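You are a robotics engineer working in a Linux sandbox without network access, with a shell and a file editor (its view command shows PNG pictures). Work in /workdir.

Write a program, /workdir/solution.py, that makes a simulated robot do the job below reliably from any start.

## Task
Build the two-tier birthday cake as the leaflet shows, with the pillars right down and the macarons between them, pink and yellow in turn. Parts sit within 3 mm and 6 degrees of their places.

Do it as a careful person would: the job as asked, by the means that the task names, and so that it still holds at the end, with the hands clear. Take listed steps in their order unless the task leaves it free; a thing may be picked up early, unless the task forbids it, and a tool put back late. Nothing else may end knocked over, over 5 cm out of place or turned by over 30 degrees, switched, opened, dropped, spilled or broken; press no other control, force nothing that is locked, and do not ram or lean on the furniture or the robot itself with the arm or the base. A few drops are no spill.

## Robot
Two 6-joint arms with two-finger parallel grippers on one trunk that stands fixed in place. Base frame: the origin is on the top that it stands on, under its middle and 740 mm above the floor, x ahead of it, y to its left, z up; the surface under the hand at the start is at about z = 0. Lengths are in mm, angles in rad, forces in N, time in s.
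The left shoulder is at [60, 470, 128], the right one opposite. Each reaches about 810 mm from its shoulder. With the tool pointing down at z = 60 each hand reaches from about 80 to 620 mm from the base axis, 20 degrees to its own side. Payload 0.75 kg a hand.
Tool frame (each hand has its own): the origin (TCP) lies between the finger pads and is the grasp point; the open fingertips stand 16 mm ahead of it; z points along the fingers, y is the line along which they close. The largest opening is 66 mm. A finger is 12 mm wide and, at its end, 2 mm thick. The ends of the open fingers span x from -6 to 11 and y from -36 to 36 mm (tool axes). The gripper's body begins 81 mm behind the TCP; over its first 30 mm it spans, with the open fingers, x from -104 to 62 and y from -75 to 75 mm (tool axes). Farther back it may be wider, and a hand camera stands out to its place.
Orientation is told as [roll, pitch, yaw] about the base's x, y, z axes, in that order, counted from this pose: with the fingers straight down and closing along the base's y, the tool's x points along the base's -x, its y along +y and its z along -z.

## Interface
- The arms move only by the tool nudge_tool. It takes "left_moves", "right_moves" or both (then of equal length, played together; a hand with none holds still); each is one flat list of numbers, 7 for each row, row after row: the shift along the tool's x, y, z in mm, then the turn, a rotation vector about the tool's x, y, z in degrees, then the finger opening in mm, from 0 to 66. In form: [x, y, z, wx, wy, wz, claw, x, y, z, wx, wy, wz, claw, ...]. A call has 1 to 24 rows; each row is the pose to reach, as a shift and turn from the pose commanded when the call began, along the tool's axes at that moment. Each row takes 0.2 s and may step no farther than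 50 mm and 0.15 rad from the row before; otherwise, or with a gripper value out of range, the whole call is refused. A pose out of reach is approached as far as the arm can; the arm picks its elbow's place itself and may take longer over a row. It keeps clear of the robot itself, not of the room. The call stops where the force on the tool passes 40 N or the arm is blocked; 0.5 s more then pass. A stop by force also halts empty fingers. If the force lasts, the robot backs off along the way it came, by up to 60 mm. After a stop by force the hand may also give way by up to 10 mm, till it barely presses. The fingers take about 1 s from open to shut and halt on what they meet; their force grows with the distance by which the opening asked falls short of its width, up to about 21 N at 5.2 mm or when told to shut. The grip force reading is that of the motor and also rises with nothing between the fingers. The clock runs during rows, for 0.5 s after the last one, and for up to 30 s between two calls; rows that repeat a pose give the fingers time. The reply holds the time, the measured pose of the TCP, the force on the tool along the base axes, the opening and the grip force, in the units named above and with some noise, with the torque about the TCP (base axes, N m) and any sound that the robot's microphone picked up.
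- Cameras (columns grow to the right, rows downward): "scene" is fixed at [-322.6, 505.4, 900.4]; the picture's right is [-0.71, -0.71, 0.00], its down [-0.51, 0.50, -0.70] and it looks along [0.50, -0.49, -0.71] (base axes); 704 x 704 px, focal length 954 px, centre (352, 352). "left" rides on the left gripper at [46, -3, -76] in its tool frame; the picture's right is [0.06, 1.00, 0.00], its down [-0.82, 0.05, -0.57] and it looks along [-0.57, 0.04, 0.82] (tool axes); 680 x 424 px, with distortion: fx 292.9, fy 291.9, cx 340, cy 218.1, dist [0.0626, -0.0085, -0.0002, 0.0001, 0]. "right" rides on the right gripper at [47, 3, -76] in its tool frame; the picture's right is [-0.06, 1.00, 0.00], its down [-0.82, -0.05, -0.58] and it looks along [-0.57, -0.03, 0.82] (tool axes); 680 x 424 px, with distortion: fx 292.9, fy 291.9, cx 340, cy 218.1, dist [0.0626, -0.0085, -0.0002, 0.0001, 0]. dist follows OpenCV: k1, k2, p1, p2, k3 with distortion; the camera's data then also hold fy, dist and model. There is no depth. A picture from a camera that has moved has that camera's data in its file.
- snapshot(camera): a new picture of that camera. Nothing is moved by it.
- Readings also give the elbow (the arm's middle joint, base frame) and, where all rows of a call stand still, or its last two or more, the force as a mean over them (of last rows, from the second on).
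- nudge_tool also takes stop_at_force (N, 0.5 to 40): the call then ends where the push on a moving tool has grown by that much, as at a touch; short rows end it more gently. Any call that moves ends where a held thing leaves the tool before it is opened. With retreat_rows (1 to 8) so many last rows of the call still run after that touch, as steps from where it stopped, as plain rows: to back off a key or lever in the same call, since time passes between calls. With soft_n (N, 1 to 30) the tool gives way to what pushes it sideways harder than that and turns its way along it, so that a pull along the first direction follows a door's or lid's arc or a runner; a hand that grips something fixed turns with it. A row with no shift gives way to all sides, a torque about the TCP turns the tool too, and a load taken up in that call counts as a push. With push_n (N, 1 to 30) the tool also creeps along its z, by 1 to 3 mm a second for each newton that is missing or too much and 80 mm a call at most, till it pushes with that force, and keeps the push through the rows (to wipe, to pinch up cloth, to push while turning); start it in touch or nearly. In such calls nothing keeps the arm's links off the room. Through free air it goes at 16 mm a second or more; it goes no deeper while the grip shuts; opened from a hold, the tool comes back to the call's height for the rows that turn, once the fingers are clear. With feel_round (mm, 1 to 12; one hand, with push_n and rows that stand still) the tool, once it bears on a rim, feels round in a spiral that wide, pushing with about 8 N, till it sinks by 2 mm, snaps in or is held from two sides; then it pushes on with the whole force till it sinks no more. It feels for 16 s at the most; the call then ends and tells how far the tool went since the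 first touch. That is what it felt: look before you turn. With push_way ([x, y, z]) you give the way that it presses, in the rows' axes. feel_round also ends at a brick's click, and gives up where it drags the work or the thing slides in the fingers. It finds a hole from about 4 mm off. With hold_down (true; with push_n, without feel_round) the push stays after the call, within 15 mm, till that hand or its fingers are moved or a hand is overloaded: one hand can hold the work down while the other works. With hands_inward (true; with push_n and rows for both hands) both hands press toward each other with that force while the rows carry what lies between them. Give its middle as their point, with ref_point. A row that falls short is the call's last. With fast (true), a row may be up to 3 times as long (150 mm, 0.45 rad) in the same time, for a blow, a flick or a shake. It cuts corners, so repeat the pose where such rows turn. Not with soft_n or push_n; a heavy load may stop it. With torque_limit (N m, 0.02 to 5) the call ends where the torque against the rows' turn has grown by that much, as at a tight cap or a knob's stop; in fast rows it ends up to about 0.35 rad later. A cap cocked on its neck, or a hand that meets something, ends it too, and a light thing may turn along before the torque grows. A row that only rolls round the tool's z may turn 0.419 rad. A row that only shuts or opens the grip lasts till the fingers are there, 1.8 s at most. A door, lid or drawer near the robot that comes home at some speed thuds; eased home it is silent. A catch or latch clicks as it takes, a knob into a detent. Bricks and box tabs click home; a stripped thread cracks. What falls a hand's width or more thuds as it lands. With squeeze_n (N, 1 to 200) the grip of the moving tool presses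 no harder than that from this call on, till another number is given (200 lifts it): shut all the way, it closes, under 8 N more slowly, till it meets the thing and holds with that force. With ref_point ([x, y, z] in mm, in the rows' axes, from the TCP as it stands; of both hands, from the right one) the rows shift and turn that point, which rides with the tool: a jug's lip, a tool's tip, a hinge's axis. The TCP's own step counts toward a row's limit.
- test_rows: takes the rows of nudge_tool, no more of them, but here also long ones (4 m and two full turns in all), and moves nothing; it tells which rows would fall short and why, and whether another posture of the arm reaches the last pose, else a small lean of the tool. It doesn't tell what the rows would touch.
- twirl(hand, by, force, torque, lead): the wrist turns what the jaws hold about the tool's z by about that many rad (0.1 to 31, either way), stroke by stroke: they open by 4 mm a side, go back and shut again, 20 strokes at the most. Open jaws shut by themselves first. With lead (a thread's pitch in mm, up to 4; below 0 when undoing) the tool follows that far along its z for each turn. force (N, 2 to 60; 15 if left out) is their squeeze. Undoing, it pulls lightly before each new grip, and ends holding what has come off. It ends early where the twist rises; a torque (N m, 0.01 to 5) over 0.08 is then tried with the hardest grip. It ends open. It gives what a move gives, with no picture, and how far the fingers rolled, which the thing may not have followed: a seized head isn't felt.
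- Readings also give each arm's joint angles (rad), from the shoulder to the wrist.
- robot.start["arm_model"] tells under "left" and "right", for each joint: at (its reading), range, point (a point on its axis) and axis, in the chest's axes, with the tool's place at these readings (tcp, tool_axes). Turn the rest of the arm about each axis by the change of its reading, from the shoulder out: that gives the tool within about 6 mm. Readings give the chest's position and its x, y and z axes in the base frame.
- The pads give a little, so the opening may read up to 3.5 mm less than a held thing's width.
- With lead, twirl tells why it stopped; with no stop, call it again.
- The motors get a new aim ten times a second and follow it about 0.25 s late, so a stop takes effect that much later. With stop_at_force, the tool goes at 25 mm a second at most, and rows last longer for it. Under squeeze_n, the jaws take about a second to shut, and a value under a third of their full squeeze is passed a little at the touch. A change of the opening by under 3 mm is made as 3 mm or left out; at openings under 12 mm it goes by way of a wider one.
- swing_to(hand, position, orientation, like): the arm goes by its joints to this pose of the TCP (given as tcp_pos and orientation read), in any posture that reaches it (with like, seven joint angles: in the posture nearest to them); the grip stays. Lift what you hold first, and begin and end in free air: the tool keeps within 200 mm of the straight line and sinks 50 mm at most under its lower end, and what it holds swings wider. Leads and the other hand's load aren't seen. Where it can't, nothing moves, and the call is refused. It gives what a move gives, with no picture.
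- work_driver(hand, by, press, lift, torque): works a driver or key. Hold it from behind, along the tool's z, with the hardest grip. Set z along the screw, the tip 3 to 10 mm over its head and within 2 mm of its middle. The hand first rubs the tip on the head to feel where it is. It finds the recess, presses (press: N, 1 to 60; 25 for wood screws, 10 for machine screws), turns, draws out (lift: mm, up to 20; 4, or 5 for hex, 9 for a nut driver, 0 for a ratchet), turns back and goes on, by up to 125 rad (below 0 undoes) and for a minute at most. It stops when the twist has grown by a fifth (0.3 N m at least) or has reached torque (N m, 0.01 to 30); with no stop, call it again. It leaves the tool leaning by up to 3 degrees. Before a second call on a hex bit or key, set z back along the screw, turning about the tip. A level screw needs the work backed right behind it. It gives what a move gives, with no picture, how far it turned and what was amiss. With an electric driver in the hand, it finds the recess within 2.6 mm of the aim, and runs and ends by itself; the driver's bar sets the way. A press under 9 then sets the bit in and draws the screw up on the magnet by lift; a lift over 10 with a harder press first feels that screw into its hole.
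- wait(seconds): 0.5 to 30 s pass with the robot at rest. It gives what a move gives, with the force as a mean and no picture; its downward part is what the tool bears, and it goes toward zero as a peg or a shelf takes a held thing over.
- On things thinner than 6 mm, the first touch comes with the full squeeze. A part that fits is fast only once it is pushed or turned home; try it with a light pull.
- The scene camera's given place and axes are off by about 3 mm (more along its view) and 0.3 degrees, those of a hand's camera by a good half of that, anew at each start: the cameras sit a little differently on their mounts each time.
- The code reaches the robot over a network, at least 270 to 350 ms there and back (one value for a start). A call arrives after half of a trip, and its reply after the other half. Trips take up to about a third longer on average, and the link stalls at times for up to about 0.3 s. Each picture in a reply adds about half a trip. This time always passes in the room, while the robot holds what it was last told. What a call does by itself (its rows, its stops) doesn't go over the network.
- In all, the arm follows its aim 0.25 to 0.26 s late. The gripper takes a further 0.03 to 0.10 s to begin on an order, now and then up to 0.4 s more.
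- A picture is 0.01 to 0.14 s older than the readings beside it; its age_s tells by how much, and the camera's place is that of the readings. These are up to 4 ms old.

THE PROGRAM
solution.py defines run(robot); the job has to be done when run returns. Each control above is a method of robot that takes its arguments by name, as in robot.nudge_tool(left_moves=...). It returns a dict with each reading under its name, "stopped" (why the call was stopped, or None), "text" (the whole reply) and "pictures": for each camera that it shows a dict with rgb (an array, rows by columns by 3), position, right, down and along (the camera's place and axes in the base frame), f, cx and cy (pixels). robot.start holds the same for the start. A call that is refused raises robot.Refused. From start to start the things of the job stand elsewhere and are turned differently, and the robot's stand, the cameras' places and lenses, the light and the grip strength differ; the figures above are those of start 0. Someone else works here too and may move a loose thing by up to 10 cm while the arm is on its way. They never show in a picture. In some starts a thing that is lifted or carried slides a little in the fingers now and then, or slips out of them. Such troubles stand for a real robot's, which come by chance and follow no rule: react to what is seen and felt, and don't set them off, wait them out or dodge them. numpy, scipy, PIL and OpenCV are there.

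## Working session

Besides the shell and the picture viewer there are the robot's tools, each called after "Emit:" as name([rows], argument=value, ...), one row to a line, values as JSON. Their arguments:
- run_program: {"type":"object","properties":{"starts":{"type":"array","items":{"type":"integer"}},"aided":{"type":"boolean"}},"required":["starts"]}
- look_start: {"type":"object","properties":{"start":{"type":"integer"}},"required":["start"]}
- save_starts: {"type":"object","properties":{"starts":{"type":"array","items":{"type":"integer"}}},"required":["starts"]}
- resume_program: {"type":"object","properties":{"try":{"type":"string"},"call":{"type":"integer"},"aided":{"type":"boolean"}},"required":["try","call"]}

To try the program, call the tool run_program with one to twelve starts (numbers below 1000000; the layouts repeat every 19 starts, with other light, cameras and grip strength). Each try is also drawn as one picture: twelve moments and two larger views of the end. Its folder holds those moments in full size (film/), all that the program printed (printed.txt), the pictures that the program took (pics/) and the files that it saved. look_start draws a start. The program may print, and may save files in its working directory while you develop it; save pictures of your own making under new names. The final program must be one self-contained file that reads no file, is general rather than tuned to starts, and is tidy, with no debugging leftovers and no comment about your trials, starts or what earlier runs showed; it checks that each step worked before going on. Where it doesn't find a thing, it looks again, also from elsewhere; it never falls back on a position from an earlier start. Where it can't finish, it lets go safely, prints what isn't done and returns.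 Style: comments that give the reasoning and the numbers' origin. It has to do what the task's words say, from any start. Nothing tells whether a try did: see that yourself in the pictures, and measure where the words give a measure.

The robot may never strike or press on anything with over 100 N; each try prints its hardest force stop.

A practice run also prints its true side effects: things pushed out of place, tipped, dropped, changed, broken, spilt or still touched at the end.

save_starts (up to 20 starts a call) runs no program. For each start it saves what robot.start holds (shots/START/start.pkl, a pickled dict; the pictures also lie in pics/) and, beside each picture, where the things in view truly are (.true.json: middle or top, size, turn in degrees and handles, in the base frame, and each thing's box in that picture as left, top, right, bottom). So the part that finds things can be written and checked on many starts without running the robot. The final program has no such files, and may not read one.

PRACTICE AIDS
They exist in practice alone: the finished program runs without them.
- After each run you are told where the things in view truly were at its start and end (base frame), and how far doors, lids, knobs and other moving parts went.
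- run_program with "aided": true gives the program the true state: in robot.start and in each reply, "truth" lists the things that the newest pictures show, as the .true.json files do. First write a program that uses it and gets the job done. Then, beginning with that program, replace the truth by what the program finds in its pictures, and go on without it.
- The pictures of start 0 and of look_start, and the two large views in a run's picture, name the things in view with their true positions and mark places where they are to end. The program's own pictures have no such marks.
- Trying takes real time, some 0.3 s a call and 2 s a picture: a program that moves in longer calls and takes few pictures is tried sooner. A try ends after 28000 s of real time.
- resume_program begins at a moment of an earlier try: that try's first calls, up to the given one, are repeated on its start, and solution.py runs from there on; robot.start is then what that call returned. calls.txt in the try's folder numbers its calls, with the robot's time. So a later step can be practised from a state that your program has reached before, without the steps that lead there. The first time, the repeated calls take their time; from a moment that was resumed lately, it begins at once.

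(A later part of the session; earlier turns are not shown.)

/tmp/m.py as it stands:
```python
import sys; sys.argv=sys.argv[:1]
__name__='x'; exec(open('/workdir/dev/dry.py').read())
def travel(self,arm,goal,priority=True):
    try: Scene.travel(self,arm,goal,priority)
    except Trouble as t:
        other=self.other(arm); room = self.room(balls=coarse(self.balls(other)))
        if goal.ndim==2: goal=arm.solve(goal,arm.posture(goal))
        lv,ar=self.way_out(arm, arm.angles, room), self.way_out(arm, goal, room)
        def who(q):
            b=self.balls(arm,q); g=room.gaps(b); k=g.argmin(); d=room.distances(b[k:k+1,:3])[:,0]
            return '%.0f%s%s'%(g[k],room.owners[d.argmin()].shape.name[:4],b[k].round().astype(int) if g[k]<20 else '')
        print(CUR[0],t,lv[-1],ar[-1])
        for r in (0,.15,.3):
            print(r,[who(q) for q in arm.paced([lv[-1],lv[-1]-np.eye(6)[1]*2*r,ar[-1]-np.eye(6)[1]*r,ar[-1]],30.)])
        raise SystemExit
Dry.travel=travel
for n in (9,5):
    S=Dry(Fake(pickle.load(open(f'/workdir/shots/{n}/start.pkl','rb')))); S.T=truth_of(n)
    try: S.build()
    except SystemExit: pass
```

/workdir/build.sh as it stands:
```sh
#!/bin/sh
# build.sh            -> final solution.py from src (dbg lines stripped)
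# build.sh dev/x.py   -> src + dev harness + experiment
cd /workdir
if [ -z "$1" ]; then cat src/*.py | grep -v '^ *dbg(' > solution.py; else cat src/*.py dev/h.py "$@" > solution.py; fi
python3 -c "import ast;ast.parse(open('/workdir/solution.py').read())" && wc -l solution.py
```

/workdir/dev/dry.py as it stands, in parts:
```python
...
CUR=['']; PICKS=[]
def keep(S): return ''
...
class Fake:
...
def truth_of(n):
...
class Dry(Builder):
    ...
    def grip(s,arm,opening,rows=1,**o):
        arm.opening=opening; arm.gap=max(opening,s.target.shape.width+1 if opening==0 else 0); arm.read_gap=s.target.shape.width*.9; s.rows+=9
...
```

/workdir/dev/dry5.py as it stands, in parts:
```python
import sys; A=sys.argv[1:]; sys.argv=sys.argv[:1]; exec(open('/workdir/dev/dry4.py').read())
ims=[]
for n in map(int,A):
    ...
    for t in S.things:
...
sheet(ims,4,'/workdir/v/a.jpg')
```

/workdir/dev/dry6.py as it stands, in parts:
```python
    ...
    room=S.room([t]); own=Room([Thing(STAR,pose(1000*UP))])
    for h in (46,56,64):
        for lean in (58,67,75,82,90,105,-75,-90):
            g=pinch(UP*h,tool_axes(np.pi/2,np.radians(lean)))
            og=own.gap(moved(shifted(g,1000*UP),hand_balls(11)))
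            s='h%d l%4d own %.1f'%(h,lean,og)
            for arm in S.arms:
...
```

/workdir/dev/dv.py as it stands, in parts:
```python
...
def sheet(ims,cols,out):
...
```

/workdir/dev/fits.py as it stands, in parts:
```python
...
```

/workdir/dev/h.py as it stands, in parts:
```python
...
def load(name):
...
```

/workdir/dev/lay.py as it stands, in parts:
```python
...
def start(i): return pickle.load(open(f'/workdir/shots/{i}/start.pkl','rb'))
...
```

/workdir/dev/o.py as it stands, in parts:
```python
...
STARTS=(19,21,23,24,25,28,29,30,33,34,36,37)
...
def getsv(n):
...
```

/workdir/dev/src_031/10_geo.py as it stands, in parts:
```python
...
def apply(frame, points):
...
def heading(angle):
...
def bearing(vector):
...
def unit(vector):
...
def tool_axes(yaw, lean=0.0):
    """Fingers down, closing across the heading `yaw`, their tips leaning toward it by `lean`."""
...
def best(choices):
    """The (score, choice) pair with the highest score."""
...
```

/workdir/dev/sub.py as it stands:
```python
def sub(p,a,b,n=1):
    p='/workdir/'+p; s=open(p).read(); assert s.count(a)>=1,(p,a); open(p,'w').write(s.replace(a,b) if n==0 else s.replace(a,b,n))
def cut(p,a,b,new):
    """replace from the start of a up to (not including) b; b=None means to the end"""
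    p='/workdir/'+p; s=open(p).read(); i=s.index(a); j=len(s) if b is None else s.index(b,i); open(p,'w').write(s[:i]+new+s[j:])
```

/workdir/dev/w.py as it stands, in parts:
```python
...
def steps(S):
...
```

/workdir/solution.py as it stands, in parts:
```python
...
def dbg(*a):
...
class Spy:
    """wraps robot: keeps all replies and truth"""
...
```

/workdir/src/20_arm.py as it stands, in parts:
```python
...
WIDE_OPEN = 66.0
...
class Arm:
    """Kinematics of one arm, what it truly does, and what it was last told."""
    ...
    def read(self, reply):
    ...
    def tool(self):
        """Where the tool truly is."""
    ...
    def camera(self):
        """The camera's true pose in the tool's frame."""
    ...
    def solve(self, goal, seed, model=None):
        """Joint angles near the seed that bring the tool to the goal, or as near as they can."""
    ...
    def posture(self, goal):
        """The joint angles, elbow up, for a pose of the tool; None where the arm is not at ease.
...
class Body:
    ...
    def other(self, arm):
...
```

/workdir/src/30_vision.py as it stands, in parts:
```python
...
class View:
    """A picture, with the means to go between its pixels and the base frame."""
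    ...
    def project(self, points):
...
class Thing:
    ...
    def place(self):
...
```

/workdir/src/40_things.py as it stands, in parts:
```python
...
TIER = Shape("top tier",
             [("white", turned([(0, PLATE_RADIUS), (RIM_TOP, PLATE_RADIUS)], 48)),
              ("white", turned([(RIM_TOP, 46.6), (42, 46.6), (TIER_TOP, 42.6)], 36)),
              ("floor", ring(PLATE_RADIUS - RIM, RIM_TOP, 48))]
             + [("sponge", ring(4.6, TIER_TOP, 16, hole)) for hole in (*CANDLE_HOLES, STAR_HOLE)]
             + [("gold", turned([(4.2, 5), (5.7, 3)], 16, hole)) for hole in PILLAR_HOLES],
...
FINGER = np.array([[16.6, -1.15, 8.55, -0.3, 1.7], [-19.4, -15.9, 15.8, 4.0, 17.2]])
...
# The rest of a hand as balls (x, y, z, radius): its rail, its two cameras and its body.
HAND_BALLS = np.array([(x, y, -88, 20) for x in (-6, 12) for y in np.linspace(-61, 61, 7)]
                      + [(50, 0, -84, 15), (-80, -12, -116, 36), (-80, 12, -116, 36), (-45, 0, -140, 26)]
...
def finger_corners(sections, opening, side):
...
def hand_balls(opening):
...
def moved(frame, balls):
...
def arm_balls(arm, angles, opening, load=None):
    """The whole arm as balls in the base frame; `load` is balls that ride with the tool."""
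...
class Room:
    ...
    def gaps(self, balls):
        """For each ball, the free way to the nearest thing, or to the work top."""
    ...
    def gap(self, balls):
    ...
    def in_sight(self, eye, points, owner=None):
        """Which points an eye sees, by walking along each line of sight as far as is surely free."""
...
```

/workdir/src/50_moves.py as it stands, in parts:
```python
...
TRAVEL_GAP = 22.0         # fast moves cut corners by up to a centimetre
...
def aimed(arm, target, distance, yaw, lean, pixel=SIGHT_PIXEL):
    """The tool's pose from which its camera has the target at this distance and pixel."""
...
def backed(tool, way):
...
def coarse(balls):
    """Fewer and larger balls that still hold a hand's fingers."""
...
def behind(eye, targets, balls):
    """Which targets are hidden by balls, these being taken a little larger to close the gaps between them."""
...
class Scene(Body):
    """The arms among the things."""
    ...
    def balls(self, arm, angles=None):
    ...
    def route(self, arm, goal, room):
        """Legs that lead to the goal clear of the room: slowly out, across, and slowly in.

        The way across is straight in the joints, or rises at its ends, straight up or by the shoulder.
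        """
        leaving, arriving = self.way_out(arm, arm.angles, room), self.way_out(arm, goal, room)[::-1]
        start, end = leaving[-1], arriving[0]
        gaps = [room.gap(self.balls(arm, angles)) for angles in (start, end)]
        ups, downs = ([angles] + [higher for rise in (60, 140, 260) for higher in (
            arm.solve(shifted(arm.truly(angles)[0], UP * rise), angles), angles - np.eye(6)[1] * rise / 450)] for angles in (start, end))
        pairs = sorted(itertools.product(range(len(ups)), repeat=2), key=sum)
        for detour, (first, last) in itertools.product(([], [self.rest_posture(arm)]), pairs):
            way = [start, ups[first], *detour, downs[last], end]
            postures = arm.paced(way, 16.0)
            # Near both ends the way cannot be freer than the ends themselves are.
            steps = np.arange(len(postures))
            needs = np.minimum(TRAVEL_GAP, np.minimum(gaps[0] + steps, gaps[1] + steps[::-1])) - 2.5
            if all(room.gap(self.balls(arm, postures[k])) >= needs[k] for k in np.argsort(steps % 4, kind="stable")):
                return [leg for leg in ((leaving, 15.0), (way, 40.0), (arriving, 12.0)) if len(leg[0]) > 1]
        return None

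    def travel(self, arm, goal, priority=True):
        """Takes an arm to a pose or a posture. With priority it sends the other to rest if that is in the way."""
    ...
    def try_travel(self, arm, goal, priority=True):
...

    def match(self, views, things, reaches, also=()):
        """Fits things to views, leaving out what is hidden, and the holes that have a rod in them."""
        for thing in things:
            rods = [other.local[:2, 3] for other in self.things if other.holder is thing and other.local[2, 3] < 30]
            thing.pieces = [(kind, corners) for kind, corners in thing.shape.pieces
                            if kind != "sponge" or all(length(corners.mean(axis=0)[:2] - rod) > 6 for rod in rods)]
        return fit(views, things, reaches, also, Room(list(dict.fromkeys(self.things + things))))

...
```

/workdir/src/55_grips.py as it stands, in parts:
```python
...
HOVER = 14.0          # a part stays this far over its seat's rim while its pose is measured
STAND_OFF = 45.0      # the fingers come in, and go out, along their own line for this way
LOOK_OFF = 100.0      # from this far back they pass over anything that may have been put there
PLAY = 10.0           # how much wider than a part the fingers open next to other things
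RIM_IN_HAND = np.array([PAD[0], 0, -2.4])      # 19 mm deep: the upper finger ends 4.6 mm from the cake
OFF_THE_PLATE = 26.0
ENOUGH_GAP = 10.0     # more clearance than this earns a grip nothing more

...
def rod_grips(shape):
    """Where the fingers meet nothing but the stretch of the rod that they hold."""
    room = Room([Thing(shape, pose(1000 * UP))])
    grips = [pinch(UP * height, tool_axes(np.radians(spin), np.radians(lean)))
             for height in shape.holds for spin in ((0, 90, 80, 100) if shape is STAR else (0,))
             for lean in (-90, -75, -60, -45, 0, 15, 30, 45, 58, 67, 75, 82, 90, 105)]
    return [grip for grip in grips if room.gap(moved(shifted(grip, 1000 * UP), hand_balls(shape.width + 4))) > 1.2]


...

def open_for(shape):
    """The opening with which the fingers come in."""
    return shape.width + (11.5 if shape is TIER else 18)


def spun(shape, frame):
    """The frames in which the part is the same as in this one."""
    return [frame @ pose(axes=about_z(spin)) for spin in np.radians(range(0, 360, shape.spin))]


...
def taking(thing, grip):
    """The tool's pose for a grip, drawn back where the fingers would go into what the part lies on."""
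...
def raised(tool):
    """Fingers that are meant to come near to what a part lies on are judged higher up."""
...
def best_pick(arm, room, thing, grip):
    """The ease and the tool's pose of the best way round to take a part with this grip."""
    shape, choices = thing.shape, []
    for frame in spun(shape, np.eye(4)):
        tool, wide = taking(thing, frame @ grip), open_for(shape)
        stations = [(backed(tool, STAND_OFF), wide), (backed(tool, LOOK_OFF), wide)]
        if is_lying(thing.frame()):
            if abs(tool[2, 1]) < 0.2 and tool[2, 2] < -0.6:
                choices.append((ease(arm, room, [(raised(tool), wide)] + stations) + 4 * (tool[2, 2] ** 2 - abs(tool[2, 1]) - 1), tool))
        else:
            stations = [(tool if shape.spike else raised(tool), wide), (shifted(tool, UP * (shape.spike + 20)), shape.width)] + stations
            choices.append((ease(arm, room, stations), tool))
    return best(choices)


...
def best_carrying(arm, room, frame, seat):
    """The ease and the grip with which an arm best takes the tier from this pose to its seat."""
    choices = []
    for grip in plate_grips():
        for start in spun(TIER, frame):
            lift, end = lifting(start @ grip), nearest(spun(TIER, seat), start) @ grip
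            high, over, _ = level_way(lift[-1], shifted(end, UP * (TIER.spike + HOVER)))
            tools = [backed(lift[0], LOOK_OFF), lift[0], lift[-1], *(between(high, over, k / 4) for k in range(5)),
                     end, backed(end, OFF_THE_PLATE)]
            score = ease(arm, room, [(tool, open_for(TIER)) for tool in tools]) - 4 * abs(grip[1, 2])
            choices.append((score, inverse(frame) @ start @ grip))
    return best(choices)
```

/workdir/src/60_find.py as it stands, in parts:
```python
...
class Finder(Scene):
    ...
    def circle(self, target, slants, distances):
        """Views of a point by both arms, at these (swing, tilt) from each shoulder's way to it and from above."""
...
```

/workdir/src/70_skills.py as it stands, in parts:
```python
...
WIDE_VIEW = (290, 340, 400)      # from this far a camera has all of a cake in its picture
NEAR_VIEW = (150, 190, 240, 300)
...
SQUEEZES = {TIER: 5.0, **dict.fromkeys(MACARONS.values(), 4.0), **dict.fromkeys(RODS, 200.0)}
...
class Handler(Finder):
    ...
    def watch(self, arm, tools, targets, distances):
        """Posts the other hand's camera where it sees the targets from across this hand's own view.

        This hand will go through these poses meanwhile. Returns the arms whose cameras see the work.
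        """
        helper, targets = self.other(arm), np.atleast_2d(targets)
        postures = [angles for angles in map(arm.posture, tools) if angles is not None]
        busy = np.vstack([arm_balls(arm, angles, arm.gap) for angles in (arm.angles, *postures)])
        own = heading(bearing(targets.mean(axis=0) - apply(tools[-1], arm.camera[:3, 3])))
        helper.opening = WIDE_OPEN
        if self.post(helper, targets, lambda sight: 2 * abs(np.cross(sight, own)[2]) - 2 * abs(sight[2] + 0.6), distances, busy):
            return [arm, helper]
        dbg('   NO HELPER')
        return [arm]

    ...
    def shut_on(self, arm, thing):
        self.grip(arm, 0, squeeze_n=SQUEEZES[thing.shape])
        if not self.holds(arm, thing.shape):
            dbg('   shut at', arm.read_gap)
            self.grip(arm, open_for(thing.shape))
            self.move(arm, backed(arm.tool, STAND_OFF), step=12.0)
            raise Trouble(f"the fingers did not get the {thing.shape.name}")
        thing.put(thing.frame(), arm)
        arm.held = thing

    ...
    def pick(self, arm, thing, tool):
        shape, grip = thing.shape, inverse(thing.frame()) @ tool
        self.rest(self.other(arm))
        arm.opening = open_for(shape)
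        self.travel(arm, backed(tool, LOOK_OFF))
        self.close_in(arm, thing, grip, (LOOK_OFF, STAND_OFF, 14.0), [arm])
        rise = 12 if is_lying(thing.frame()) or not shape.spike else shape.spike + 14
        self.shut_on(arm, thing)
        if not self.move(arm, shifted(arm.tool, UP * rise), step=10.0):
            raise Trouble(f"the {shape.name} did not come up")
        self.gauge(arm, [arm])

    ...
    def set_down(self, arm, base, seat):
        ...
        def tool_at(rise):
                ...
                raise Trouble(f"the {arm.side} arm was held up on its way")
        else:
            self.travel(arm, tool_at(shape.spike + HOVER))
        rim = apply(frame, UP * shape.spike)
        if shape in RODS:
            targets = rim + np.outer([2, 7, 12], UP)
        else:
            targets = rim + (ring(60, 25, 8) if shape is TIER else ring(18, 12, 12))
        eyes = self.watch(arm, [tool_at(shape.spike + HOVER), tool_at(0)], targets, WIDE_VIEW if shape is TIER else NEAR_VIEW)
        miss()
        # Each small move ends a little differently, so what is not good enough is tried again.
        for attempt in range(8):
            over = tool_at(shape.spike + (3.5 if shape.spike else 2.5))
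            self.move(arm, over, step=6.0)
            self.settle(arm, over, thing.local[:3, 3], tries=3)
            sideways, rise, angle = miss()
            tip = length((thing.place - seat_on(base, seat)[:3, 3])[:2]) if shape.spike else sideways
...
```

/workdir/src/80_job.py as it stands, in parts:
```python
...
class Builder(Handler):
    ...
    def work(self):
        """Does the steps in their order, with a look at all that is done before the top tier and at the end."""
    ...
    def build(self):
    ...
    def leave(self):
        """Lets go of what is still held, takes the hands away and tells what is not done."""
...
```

```bash
cd /workdir; cat > /tmp/e.py <<'E'
exec(open('/workdir/dev/sub.py').read())
sub('src/50_moves.py',"needs = np.minimum(TRAVEL_GAP, np.minimum(gaps[0] + steps, gaps[1] + steps[::-1])) - 2.5","needs = np.minimum(TRAVEL_GAP - 2.5, np.minimum(0.7 * gaps[0] + steps, 0.7 * gaps[1] + steps[::-1]) - 1)")
E
python3 /tmp/e.py; python3 /tmp/m.py; python3 dev/dry6.py 1 | head -12; python3 dev/dry5.py 1; python3 - <<'E'
import json
for c in ('scene','left'):
    J=json.load(open(f'/workdir/shots/1/pics/000_{c}.true.json')); J=J if isinstance(J,list) else J['things']
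    for t in J:
        if 'star' in t['name'] or 'candle' in t['name']: print(c,t)
E
```

```text
== 1 seat [299.  59. 146.] thing [454.02 199.76   8.02] [-0.24  0.97 -0.03]
h46 l  58 own 2.1  l pick -12cand/4cand/24 set 9  r pick X/X/X set 9
h46 l  67 own 2.1  l pick -5cand/4cand/27 set 9  r pick X/X/X set 9
h46 l  75 own 2.1  l pick -5cand/6cand/27 set 8  r pick X/X/X set 8
h46 l  82 own 2.1  l pick -4cand/6cand/29 set 2  r pick X/X/X set 2
h46 l  90 own 2.2  l pick -2cand/8cand/34 set -inf  r pick X/X/X set -inf
h46 l 105 own 0.9  l pick 2cand/24/51 set -inf  r pick X/X/X set -inf
h46 l -75 own 2.1  l pick -4cand/5cand/27 set 9  r pick X/X/X set 9
h46 l -90 own 2.2  l pick -1cand/8cand/34 set -inf  r pick X/X/X set -inf
h56 l  58 own 2.1  l pick -11cand/4cand/26 set 9  r pick X/X/X set 9
h56 l  67 own 2.1  l pick -5cand/4cand/28 set 9  r pick X/X/X set 9
h56 l  75 own 2.1  l pick -4cand/7cand/28 set 9  r pick X/X/X set 9
scene {'name': 'red candle', 'centre': [337.0, 411.0, 45.0], 'size': [14.0, 14.0, 81.0], 'yaw': -69.0, 'tilt': 0, 'foot_top_z': [4.0, 85.0], 'box': [263, 253, 271, 281]}
scene {'name': 'red candle', 'centre': [352.0, 373.0, 45.0], 'size': [14.0, 14.0, 81.0], 'yaw': -69.0, 'tilt': 0, 'foot_top_z': [4.0, 85.0], 'box': [281, 257, 289, 285]}
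scene {'name': 'red candle', 'centre': [380.0, 298.0, 45.0], 'size': [14.0, 14.0, 81.0], 'yaw': -69.0, 'tilt': 0, 'foot_top_z': [4.0, 85.0], 'box': [318, 265, 325, 293]}
scene {'name': 'red candle', 'centre': [394.0, 261.0, 45.0], 'size': [14.0, 14.0, 81.0], 'yaw': -69.0, 'tilt': 0, 'foot_top_z': [4.0, 85.0], 'box': [336, 269, 344, 297]}
scene {'name': 'gold star topper', 'centre': [440.0, 256.0, 6.0], 'size': [40.0, 14.0, 116.0], 'yaw': -166.0, 'tilt': 92, 'foot_top_z': [-3.0, 16.0], 'box': [342, 285, 383, 303]}
left {'name': 'red candle', 'centre': [337.0, 411.0, 45.0], 'size': [14.0, 14.0, 81.0], 'yaw': -69.0, 'tilt': 0, 'foot_top_z': [4.0, 85.0], 'box': [518, 73, 574, 102]}
left {'name': 'red candle', 'centre': [352.0, 373.0, 45.0], 'size': [14.0, 14.0, 81.0], 'yaw': -69.0, 'tilt': 0, 'foot_top_z': [4.0, 85.0], 'box': [471, 90, 514, 119]}
left {'name': 'red candle', 'centre': [380.0, 298.0, 45.0], 'size': [14.0, 14.0, 81.0], 'yaw': -69.0, 'tilt': 0, 'foot_top_z': [4.0, 85.0], 'box': [386, 120, 410, 151]}
left {'name': 'red candle', 'centre': [394.0, 261.0, 45.0], 'size': [14.0, 14.0, 81.0], 'yaw': -69.0, 'tilt': 0, 'foot_top_z': [4.0, 85.0], 'box': [346, 134, 363, 164]}
left {'name': 'gold star topper', 'centre': [440.0, 256.0, 6.0], 'size': [40.0, 14.0, 116.0], 'yaw': -166.0, 'tilt': 92, 'foot_top_z': [-3.0, 16.0], 'box': [295, 156, 396, 186]}
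```

View /workdir/shots/1/pics/000_scene.png

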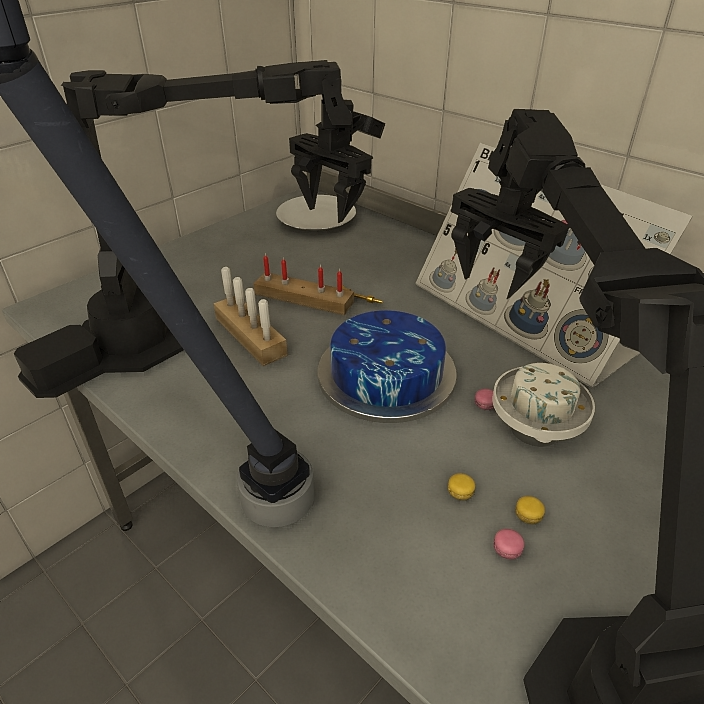

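```bash
cd /workdir; cat > /tmp/h.py <<'E'
exec(open('/workdir/dev/o.py').read())
# side views of the other hand in survey pictures
best_=[]
for n in STARTS[:6]:
    D=getsv(n); S=D['S']
    for v in D['views']+D['close']:
        o=S.other(v.arm)
print([k for k in D], len(D['views']), len(D['close']))
E
python3 /tmp/h.py; ls runs/031_start3/film runs/031_start3 | head -40; python3 dev/fits.py 031_start3 2 0.7 5 6 7 8 2>&1 | tail -2
```

```text
['scene', 'views', 'rest', 't', 'close', 'S', 'truth', 'start'] 10 12
runs/031_start3:
calls.txt
dbg.txt
film
film.png
fit001.jpg
fit002.jpg
fit003.jpg
fit004.jpg
fit005.jpg
fit006.jpg
fit007.jpg
fit008.jpg
fit009.jpg
fit010.jpg
fit011.jpg
fit012.jpg
fit013.jpg
fit014.jpg
fit015.jpg
fit016.jpg
fit017.jpg
fit018.jpg
fit019.jpg
fit020.jpg
fit021.jpg
fit022.jpg
fit023.jpg
fit024.jpg
fit025.jpg
fit026.jpg
fit027.jpg
fit028.jpg
fit029.jpg
fit030.jpg
fit031.jpg
fit032.jpg
fit033.jpg
fit034.jpg
fit035.jpg
```

```bash
cd /workdir; cat > /tmp/h.py <<'E'
exec(open('/workdir/dev/o.py').read())
ims=[]
for n in (1,3,7,12):
    st=pickle.load(open(f'shots/{n}/start.pkl','rb'))
    v=View(st['pictures']['scene'],1.0)
    for side in ('left','right'):
        a=Arm(side,st); T=a.tool
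        c=v.project(apply(T,[[0,0,-60]]))[0]
        if not (60<c[0]<640 and 60<c[1]<640): continue
        sc=4; im=cv2.resize(np.clip((v.raw/255.)**.55*255,0,255).astype(np.uint8),None,fx=sc,fy=sc,interpolation=cv2.INTER_CUBIC)[...,::-1].copy()
        for z,col in ((-68,(0,0,255)),(-81,(0,255,0))):
            P=v.project(apply(T,[[x,y,z] for x,y in ((-26,-75),(-26,75),(32,75),(32,-75))])); cv2.polylines(im,[np.int32((P+.5)*sc)],True,col,1)
        for s in (-1,1):
            for p in v.project(apply(T,finger_corners(FINGER,66,s)[:4])): cv2.circle(im,tuple(np.int32((p+.5)*sc)),2,(255,255,0),-1)
        x,y=np.int32(c*sc); im=cv2.copyMakeBorder(im,400,400,400,400,0)[y+400-300:y+700,x+100:x+700]; ims.append(im)
sheet(ims[:6],3,'/workdir/v/a.jpg')
E
python3 /tmp/h.py
```

```text
(no output)
```

View /workdir/v/a.jpg

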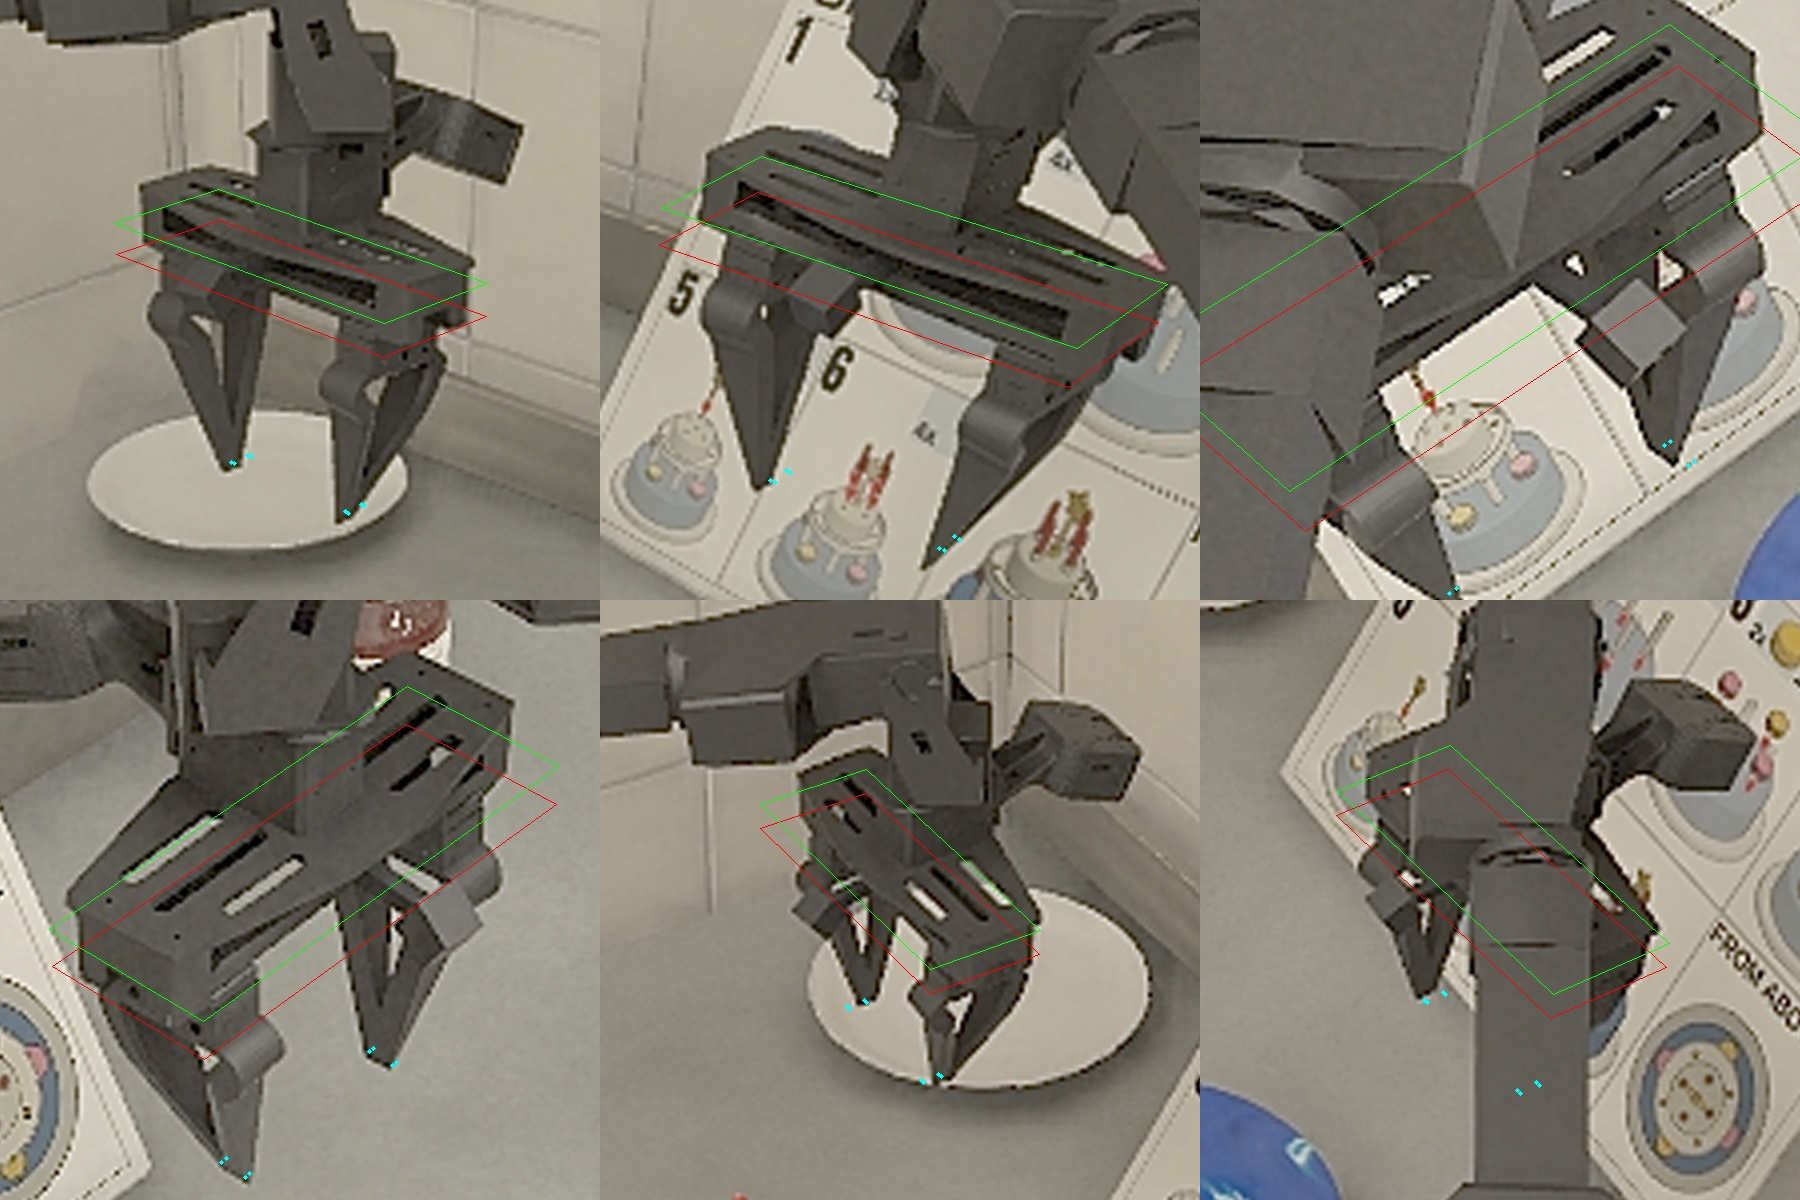

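```bash
cd /workdir; cat > /tmp/e.py <<'E'
exec(open('/workdir/dev/sub.py').read())
sub('src/40_things.py',"[(x, y, -88, 20) for x in (-6, 12) for y in np.linspace(-61, 61, 7)]","[(x, y, -90, 18) for x in (-7, 10) for y in np.linspace(-60, 60, 8)]")
sub('dev/dry6.py',"for lean in (58,67,75,82,90,105,-75,-90):","for lean,sp in itertools.product((67,75,90,105,-75),(72,80,90,100,108)):")
sub('dev/dry6.py',"tool_axes(np.pi/2,","tool_axes(np.radians(sp),")
sub('dev/dry6.py',"s='h%d l%4d own %.1f'%(h,lean,og)","s='h%d l%4d sp%d own %.1f'%(h,lean,sp,og)")
sub('dev/dry6.py',"(46,56,64)","(46,)")
E
python3 /tmp/e.py; python3 dev/dry6.py 1
```

```text
== 1 seat [299.  59. 146.] thing [454.02 199.76   8.02] [-0.24  0.97 -0.03]
h46 l  67 sp72 own 2.1  l pick -16cand/-4cand/7cand set 9  r pick X/X/X set -inf
h46 l  67 sp80 own 2.1  l pick -7cand/-5cand/14 set 9  r pick X/X/X set -inf
h46 l  67 sp90 own 2.1  l pick -5cand/4cand/27 set 9  r pick X/X/X set 9
h46 l  67 sp100 own 2.1  l pick -2cand/20/44 set 9  r pick X/X/X set 9
h46 l  67 sp108 own 2.1  l pick -0cand/27/56 set 9  r pick X/X/X set 9
h46 l  75 sp72 own 2.1  l pick -6cand/-4cand/6cand set 8  r pick X/X/X set -inf
h46 l  75 sp80 own 2.1  l pick -5cand/-4cand/13 set 8  r pick X/X/X set -inf
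h46 l  75 sp90 own 2.1  l pick -5cand/6cand/27 set 8  r pick X/X/X set 8
h46 l  75 sp100 own 2.1  l pick -2cand/22/43 set 8  r pick X/X/X set 8
h46 l  75 sp108 own 2.1  l pick 1cand/28/56 set 8  r pick X/X/X set 8
h46 l  90 sp72 own 2.2  l pick -5cand/0cand/18 set -inf  r pick X/X/X set -inf
h46 l  90 sp80 own 2.2  l pick -4cand/0cand/23 set -inf  r pick X/X/X set -inf
h46 l  90 sp90 own 2.2  l pick -2cand/8cand/34 set -inf  r pick X/X/X set -inf
h46 l  90 sp100 own 2.2  l pick -0cand/23/49 set -inf  r pick X/X/X set -inf
h46 l  90 sp108 own 2.2  l pick 2cand/30/61 set -inf  r pick X/X/X set -inf
h46 l 105 sp72 own 0.9  l pick 2cand/22/39 set -inf  r pick X/X/X set -inf
h46 l 105 sp80 own 0.9  l pick 2cand/22/44 set -inf  r pick X/X/X set -inf
h46 l 105 sp90 own 0.9  l pick 2cand/24/51 set -inf  r pick X/X/X set -inf
h46 l 105 sp100 own 0.9  l pick 3cand/30/59 set -inf  r pick X/X/X set -inf
h46 l 105 sp108 own 0.9  l pick 4cand/32/33 set -inf  r pick X/X/X set -inf
h46 l -75 sp72 own 2.1  l pick -5cand/-4cand/6cand set 9  r pick X/X/X set -inf
h46 l -75 sp80 own 2.1  l pick -5cand/-2cand/13 set 9  r pick X/X/X set -inf
h46 l -75 sp90 own 2.1  l pick -4cand/5cand/27 set 9  r pick X/X/X set 9
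h46 l -75 sp100 own 2.1  l pick -2cand/22/43 set 9  r pick X/X/X set 9
h46 l -75 sp108 own 2.1  l pick 1cand/28/56 set 9  r pick X/X/X set 9
```

```bash
cd /workdir; cat > /tmp/e.py <<'E'
exec(open('/workdir/dev/sub.py').read())
sub('src/55_grips.py',"(0, 90, 80, 100)","(0, 90, 81, 99, 72, 108)")
sub('src/55_grips.py',"abs(tool[2, 1]) < 0.2","abs(tool[2, 1]) < 0.34")
sub('src/55_grips.py',"4 * (tool[2, 2] ** 2 - abs(tool[2, 1]) - 1)","4 * tool[2, 2] ** 2 - 8 * abs(tool[2, 1]) - 4")
sub('src/55_grips.py',"tool, wide = taking(thing, frame @ grip), open_for(shape)","tool, wide = taking(thing, frame @ grip), shape.width + PLAY")
cut('src/55_grips.py',"def open_for(shape):","def spun(","")
sub('src/55_grips.py',"open_for(TIER)","OPEN_FOR_PLATE")
sub('src/55_grips.py',"OFF_THE_PLATE = 26.0\n","OPEN_FOR_PLATE, OFF_THE_PLATE = 27.0, 26.0\n")
sub('src/70_skills.py',"open_for(TIER)","OPEN_FOR_PLATE",0)
sub('src/70_skills.py','''        self.grip(arm, 0, squeeze_n=SQUEEZES[thing.shape])
''','''        opening = arm.opening
        self.grip(arm, 0, squeeze_n=SQUEEZES[thing.shape])
''')
sub('src/70_skills.py',"self.grip(arm, open_for(thing.shape))","self.grip(arm, opening)")
sub('src/70_skills.py','''        arm.opening = open_for(shape)
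        self.travel(arm, backed(tool, LOOK_OFF))''','''        # The fingers open as wide as leaves them no less room outside than inside.
        room = self.room([thing])
        arm.opening = shape.width + max((18, 14, PLAY), key=lambda play: min(
            play / 2, room.gap(moved(raised(tool), hand_balls(shape.width + play))) + 1))
        self.travel(arm, backed(tool, LOOK_OFF))''')
E
python3 /tmp/e.py; grep -n open_for src/*;  (python3 dev/dry.py 0 1 2 3 4 5 6 7 8 > /tmp/d1.txt 2>&1 &) ; python3 dev/dry.py 9 10 11 12 13 14 15 16 17 18 > /tmp/d2.txt 2>&1; sleep 5; cat /tmp/d1.txt /tmp/d2.txt | cut -c1-420
```

```text
0 done 14 t 723 cpu 22 gap -0.5 9:close_in elbow 536 piL30 piL30 piL30 piL30 piR-0 yeR-0 yeR-0 piR-0 tierR stLh55/82s caLh43/45s caRh43/45 caLh43/45s caLh43/30 []
1 done 14 t 740 cpu 31 gap 0.2 9:close_in elbow 555 piL30 piL30 piL30 piL30 piR42 yeR30 yeR-0 piR15 tierR stLh57/75s caLh43/30 caLh43/75 caLh43/45 caLh43/30 ['11:NO HELPER']
2 done 14 t 694 cpu 22 gap -1.3 9:close_in elbow 536 piL45 piL30 piL30 piL30 piR-0 yeR-0 yeR15 piR-0 tierR stRh47/75s caLh43/58 caRh43/45 caLh43/45 caLh43/30s ['6:NO HELPER', '7:NO HELPER']
3 done 14 t 726 cpu 23 gap -0.8 9:close_in elbow 547 piL30 piL30 piL30 piL30 piL15 yeR30 yeR-0 piR-0 tierR stLh55/82s caLh43/45s caRh43/58 caLh43/45s caLh43/30s []
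4 done 14 t 730 cpu 30 gap -0.6 9:close_in elbow 536 piL30 piL30 piL30 piL30 piL15 yeR30 yeR15 piR-0 tierR stLh64/90s caLh43/58 caLh43/75 caLh43/45 caLh43/30s ['11:NO HELPER']
5 done 14 t 756 cpu 30 gap -0.6 9:close_in elbow 536 piL30 piL30 piL30 piL30 piL30 yeR-0 yeR15 piR-0 tierR stLh49/-60s caLh43/30 caLh43/67 caLh43/45 caLh43/30 ['11:NO HELPER']
6 done 14 t 747 cpu 26 gap -0.3 9:close_in elbow 536 piL30 piL30 piL30 piL30 piL15 yeR30 yeR-0 piR-0 tierR stLh47/75s caLh43/58 caLh43/30 caRh43/45 caLh43/45 caLh43/30 ['11:choice 1.5 STOPOVER']
7 done 14 t 735 cpu 27 gap -0.5 9:close_in elbow 548 piL30 piL30 piL30 piL30 piL15 yeL30 yeR-0 piR-0 tierR stLh47/75s caLh43/30 caLh43/67 caLh43/45 caLh43/30s []
8 done 14 t 730 cpu 25 gap -0.4 9:close_in elbow 543 piL30 piL30 piL30 piL30 piL15 yeR30 yeR-0 piR30 tierR stLh47/75s caLh43/45 caLh43/75 caLh43/45 caLh43/30 []
9 done 14 t 722 cpu 26 gap -0.7 9:close_in elbow 548 piL30 piL30 piL30 piL30 piL-0 yeR30 yeR15 piR-0 tierR stLh47/75s caLh43/45s caLh43/75 caLh43/45 caLh43/30s ['11:NO HELPER']
10 done 14 t 758 cpu 29 gap -0.8 9:close_in elbow 548 piL30 piL30 piL30 piL30 piL15 yeR-0 yeR-0 piR-0 tierR stLh56/82s caLh43/45 caLh43/30 caRh43/45 caLh43/45 caLh43/30 ['11:choice 1.5 STOPOVER']
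11 done 14 t 727 cpu 26 gap -3.8 11:close_in elbow 536 piL30 piL30 piL30 piL30 piR42 yeR30 yeR-0 piR-0 tierR stLh47/75s caLh43/45s caLh43/75s caLh43/45 caLh43/30 ['11:NO HELPER']
12 done 14 t 734 cpu 25 gap -0.3 9:close_in elbow 546 piL30 piL30 piL30 piL30 piR42 yeR-0 yeR-0 piR-0 tierR stLh47/75s caLh43/58s caRh43/45 caLh43/45s caLh43/30 []
13 done 14 t 748 cpu 28 gap -0.4 9:close_in elbow 536 piL30 piL30 piL30 piL30 piL30 yeR-0 yeR-0 piR30 tierR stLh47/75s caLh43/45s caLh43/30s caRh43/45 caLh43/45 caLh43/30 ['11:choice 1.5 STOPOVER']
14 done 14 t 772 cpu 33 gap -0.9 9:close_in elbow 536 piL30 piL30 piL30 piL30 piR-0 yeR-0 yeR15 piR-0 tierR stLh56/82s caLh43/45 caLh43/30 caRh43/45 caLh43/45s caLh43/30 ['6:NO HELPER', '7:NO HELPER', '11:choice 0.9 STOPOVER']
15 done 14 t 720 cpu 26 gap -0.7 9:close_in elbow 553 piL30 piL30 piL30 piL30 piR42 yeR-0 yeR-0 piR-0 tierR stLh56/82s caLh43/45s caRh43/58 caLh43/45 caLh43/30 ['6:NO HELPER', '7:NO HELPER']
16 done 14 t 726 cpu 26 gap -0.0 9:close_in elbow 547 piL30 piL30 piL30 piL30 piL15 yeR-0 yeR-0 piR-0 tierR stLh47/67s caLh43/45s caLh43/67 caLh43/45 caLh43/30s []
17 done 14 t 723 cpu 26 gap -0.1 9:close_in elbow 536 piL30 piL30 piL30 piL30 piR42 yeR42 yeR30 piR-0 tierR stLh47/75s caLh43/45s caLh43/67s caLh43/45 caLh43/30s ['11:NO HELPER']
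18 done 14 t 808 cpu 36 gap -0.7 9:close_in elbow 557 piL30 piL30 piL30 piL30 piR-0 yeR-0 yeR-0 piR-0 tierR stLh64/90s stRh46/30 caLh43/30 caLh43/30s caRh43/45 caLh43/45 caLh43/30 ['7:NO HELPER', '9:choice -2.0 STOPOVER', '11:choice 1.4 STOPOVER']
```

```bash
cd /workdir; cat > dev/dry2.py <<'E'
__name__='x'; exec(open('/workdir/dev/dry.py').read())
import collections
def post(self, arm, targets, liking, distances, busy=None):
    ok=Scene.post(self,arm,targets,liking,distances,busy)
    if not ok and busy is not None:
        targets = np.atleast_2d(targets); C=collections.Counter(); room = self.room(balls=coarse(busy)); r0=self.room()
        for distance, yaw, lean in itertools.product(distances+(360,), np.radians(range(-180, 180, 15)), (-.4,-.2,0, 0.2, 0.4, 0.6, 0.8,1.0,1.2)):
            tool = aimed(arm, targets.mean(0), distance, yaw, lean); angles = arm.posture(tool)
            if angles is None: continue
            eye = apply(tool, arm.camera[:3, 3])
            if room.gap(self.balls(arm, angles)) > TRAVEL_GAP + 6:
                a,b=room.in_sight(eye, targets),~behind(eye,targets,busy)
                C[(int(a.sum()),int(b.sum()),int((a&b).sum()),'new' if lean>.9 or lean<0 or distance>350 else '')]+=1
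        print(CUR[0],arm.side,targets[0],len(targets),sorted(C.items(),key=lambda x:-x[0][2])[:9])
    return ok
Dry.post=post
for n in [int(a) for a in sys.argv[1:]]:
    S=Dry(Fake(pickle.load(open(f'/workdir/shots/{n}/start.pkl','rb')))); S.T=truth_of(n); print('==',n); S.build()
E
(python3 dev/dry2.py 2 14 18 > /tmp/d1.txt 2>&1 &); python3 dev/dry2.py 4 5 9; sleep 8; cat /tmp/d1.txt
```

```text
== 4
11: right [364.86 -23.84 169.24] 3 [((3, 2, 2, 'new'), 32), ((3, 1, 1, ''), 13), ((3, 1, 1, 'new'), 10), ((3, 0, 0, ''), 9), ((3, 0, 0, 'new'), 17)]
== 5
11: right [223.   -18.   169.24] 3 [((3, 2, 2, 'new'), 39), ((3, 1, 1, ''), 23), ((3, 1, 1, 'new'), 12), ((3, 0, 0, ''), 14), ((3, 0, 0, 'new'), 14)]
== 9
11: right [351.05  27.02 169.24] 3 [((3, 2, 2, 'new'), 25), ((3, 1, 1, ''), 9), ((3, 1, 1, 'new'), 5), ((3, 0, 0, ''), 6), ((3, 0, 0, 'new'), 15)]
== 2
6: left [238.18 -86.98  82.  ] 12 [((12, 6, 6, 'new'), 6), ((12, 5, 5, 'new'), 6), ((12, 5, 5, ''), 1), ((12, 4, 4, 'new'), 16), ((12, 4, 4, ''), 4), ((8, 4, 3, ''), 2), ((8, 4, 3, 'new'), 4), ((12, 3, 3, ''), 4), ((10, 4, 3, ''), 1)]
7: left [ 304.98 -163.82   82.  ] 12 [((8, 7, 6, ''), 1), ((7, 8, 6, ''), 1), ((12, 6, 6, 'new'), 1), ((9, 7, 6, ''), 1), ((11, 6, 6, 'new'), 1), ((9, 7, 6, 'new'), 1), ((12, 5, 5, ''), 2), ((12, 5, 5, 'new'), 2), ((12, 4, 4, ''), 2)]
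== 14
6: left [149.27 -30.72  82.  ] 12 [((12, 7, 7, 'new'), 2), ((12, 6, 6, ''), 1), ((12, 6, 6, 'new'), 4), ((12, 5, 5, 'new'), 7), ((7, 5, 5, ''), 2), ((11, 5, 5, ''), 1), ((8, 5, 5, ''), 1), ((7, 5, 5, 'new'), 2), ((11, 5, 5, 'new'), 1)]
7: left [ 214.72 -108.73   82.  ] 12 [((12, 6, 6, ''), 1), ((10, 6, 5, 'new'), 1), ((12, 4, 4, ''), 5), ((7, 4, 4, 'new'), 2), ((12, 4, 4, 'new'), 5), ((12, 3, 3, ''), 3), ((10, 5, 3, ''), 1), ((12, 3, 3, 'new'), 3), ((11, 4, 3, 'new'), 1)]
== 18
7: left [213.28 -81.73  82.  ] 12 [((12, 5, 5, 'new'), 2), ((9, 6, 5, 'new'), 2), ((12, 4, 4, ''), 2), ((12, 4, 4, 'new'), 1), ((12, 3, 3, ''), 7), ((10, 5, 3, ''), 1), ((11, 4, 3, ''), 2), ((8, 4, 3, 'new'), 2), ((10, 4, 3, ''), 1)]
```

```bash
cd /workdir; cat > /tmp/e.py <<'E'
exec(open('/workdir/dev/sub.py').read())
cut('src/50_moves.py',"    def post(","    def match(",'''    def post(self, arm, targets, liking, distances, busy=()):
        """Takes an arm to where it sees most of the targets, as well liked by `liking(line of sight)` as can be.

        `busy` is the postures that the other arm will take meanwhile; the first is the one for the
        pictures. Returns whether there was such a place.
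        """
        targets, other = np.atleast_2d(targets), self.other(arm)
        taken = [arm_balls(other, angles, max(other.gap, other.opening)) for angles in (*busy, other.angles)]
        room, middle, choices = self.room(balls=coarse(np.vstack(taken)) if busy else None), targets.mean(axis=0), []
        for distance, yaw, lean in itertools.product(distances, np.radians(range(-180, 180, 15)), np.arange(7) * 0.2):
            tool = aimed(arm, middle, distance, yaw, lean)
            angles, eye = arm.posture(tool), apply(tool, arm.camera[:3, 3])
            seen = 0 if angles is None else np.mean(room.in_sight(eye, targets) & ~behind(eye, targets, taken[0]))
            if seen > 0.3:
                effort = 0.15 * np.abs(angles - arm.angles).max() + 0.004 * distance + 0.2 * abs(angles[3])
                choices.append((effort - 3 * min(seen, 0.8) - liking(unit(middle - eye)), angles))
        posts = (angles for _, angles in sorted(choices, key=lambda choice: choice[0])
                 if room.gap(self.balls(arm, angles)) > TRAVEL_GAP + 6)
        return any(self.try_travel(arm, angles, not busy) for angles in itertools.islice(posts, 0, 12, 3))

''')
cut('src/70_skills.py',"        This hand will go through these poses meanwhile.","        helper.opening = WIDE_OPEN",'''        This hand will go through these poses meanwhile; the first is the one to be seen best.
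        Returns the arms whose cameras see the work.
        """
        helper, targets = self.other(arm), np.atleast_2d(targets)
        busy = [arm.solve(tool, arm.angles) for tool in tools]
        own = heading(bearing(targets.mean(axis=0) - apply(tools[0], arm.camera[:3, 3])))
''')
sub('src/70_skills.py',"eyes = self.watch(arm, [tool_at(shape.spike + HOVER), tool_at(0)], targets, WIDE_VIEW if shape is TIER else NEAR_VIEW)",
"tools = [tool_at(shape.spike + 3), tool_at(0), backed(tool_at(0), STAND_OFF)]\n        eyes = self.watch(arm, tools, targets, WIDE_VIEW if shape is TIER else NEAR_VIEW)")
E
python3 /tmp/e.py; (python3 dev/dry.py 0 2 4 5 9 > /tmp/d1.txt 2>&1 &) ; python3 dev/dry.py 11 14 15 17 18 > /tmp/d2.txt 2>&1; sleep 5; cat /tmp/d1.txt /tmp/d2.txt | cut -c1-420
```

```text
0 done 14 t 721 cpu 29 gap -0.5 9:close_in elbow 536 piL30 piL30 piL30 piL30 piR-0 yeR-0 yeR-0 piR-0 tierR stLh55/82s caLh43/45s caRh43/45 caLh43/45s caLh43/30 []
2 done 14 t 705 cpu 27 gap -1.3 9:close_in elbow 536 piL45 piL30 piL30 piL30 piR-0 yeR-0 yeR15 piR-0 tierR stRh47/75s caLh43/58 caRh43/45 caLh43/45 caLh43/30s []
4 done 14 t 723 cpu 29 gap -0.6 9:close_in elbow 536 piL30 piL30 piL30 piL30 piL15 yeR30 yeR15 piR-0 tierR stLh64/90s caLh43/58 caLh43/75 caLh43/45 caLh43/30s []
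5 done 14 t 766 cpu 36 gap -0.6 9:close_in elbow 536 piL30 piL30 piL30 piL30 piL30 yeR-0 yeR15 piR-0 tierR stLh49/-60s caLh43/30 caLh43/67 caLh43/45 caLh43/30 []
9 done 14 t 729 cpu 29 gap -0.7 9:close_in elbow 548 piL30 piL30 piL30 piL30 piL-0 yeR30 yeR15 piR-0 tierR stLh47/75s caLh43/45s caLh43/75 caLh43/45 caLh43/30s []
11 done 14 t 726 cpu 30 gap -3.8 11:close_in elbow 536 piL30 piL30 piL30 piL30 piR42 yeR30 yeR-0 piR-0 tierR stLh47/75s caLh43/45s caLh43/75s caLh43/45 caLh43/30 []
14 done 14 t 784 cpu 38 gap -0.9 9:close_in elbow 536 piL30 piL30 piL30 piL30 piR-0 yeR-0 yeR15 piR-0 tierR stLh56/82s caLh43/45 caLh43/30 caRh43/45 caLh43/45s caLh43/30 ['11:choice 0.9 STOPOVER']
15 done 14 t 737 cpu 32 gap -0.7 9:close_in elbow 553 piL30 piL30 piL30 piL30 piR42 yeR-0 yeR-0 piR-0 tierR stLh56/82s caLh43/45s caRh43/58 caLh43/45 caLh43/30 []
17 done 14 t 723 cpu 30 gap -0.1 9:close_in elbow 536 piL30 piL30 piL30 piL30 piR42 yeR42 yeR30 piR-0 tierR stLh47/75s caLh43/45s caLh43/67s caLh43/45 caLh43/30s []
18 done 14 t 823 cpu 43 gap -0.7 9:close_in elbow 557 piL30 piL30 piL30 piL30 piR-0 yeR-0 yeR-0 piR-0 tierR stLh64/90s stRh46/30 caLh43/30 caLh43/30s caRh43/45 caLh43/45 caLh43/30 ['9:choice -2.0 STOPOVER', '11:choice 1.4 STOPOVER']
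```

```bash
cd /workdir; cat > dev/full.py <<'E'
SETBACKS=4
def run(robot):
    R=Spy(robot); S=Builder(R)
    try: S.build(); S.leave()
    except Exception: dbg(traceback.format_exc()); print(traceback.format_exc()[-500:])
    dbg('END call',R.n,'t',R.t,keep(S))
E
./build.sh dev/full.py; python3 dev/lint.py; df -h /workdir | tail -1
```

```text
2135 solution.py
unused _fit
unused rep
unused table_gain
unused def persistent_load
unused def persistent_id
unused def rep
unused def table_gain
/dev/vda        252G  5.1G   77G   7% /
```

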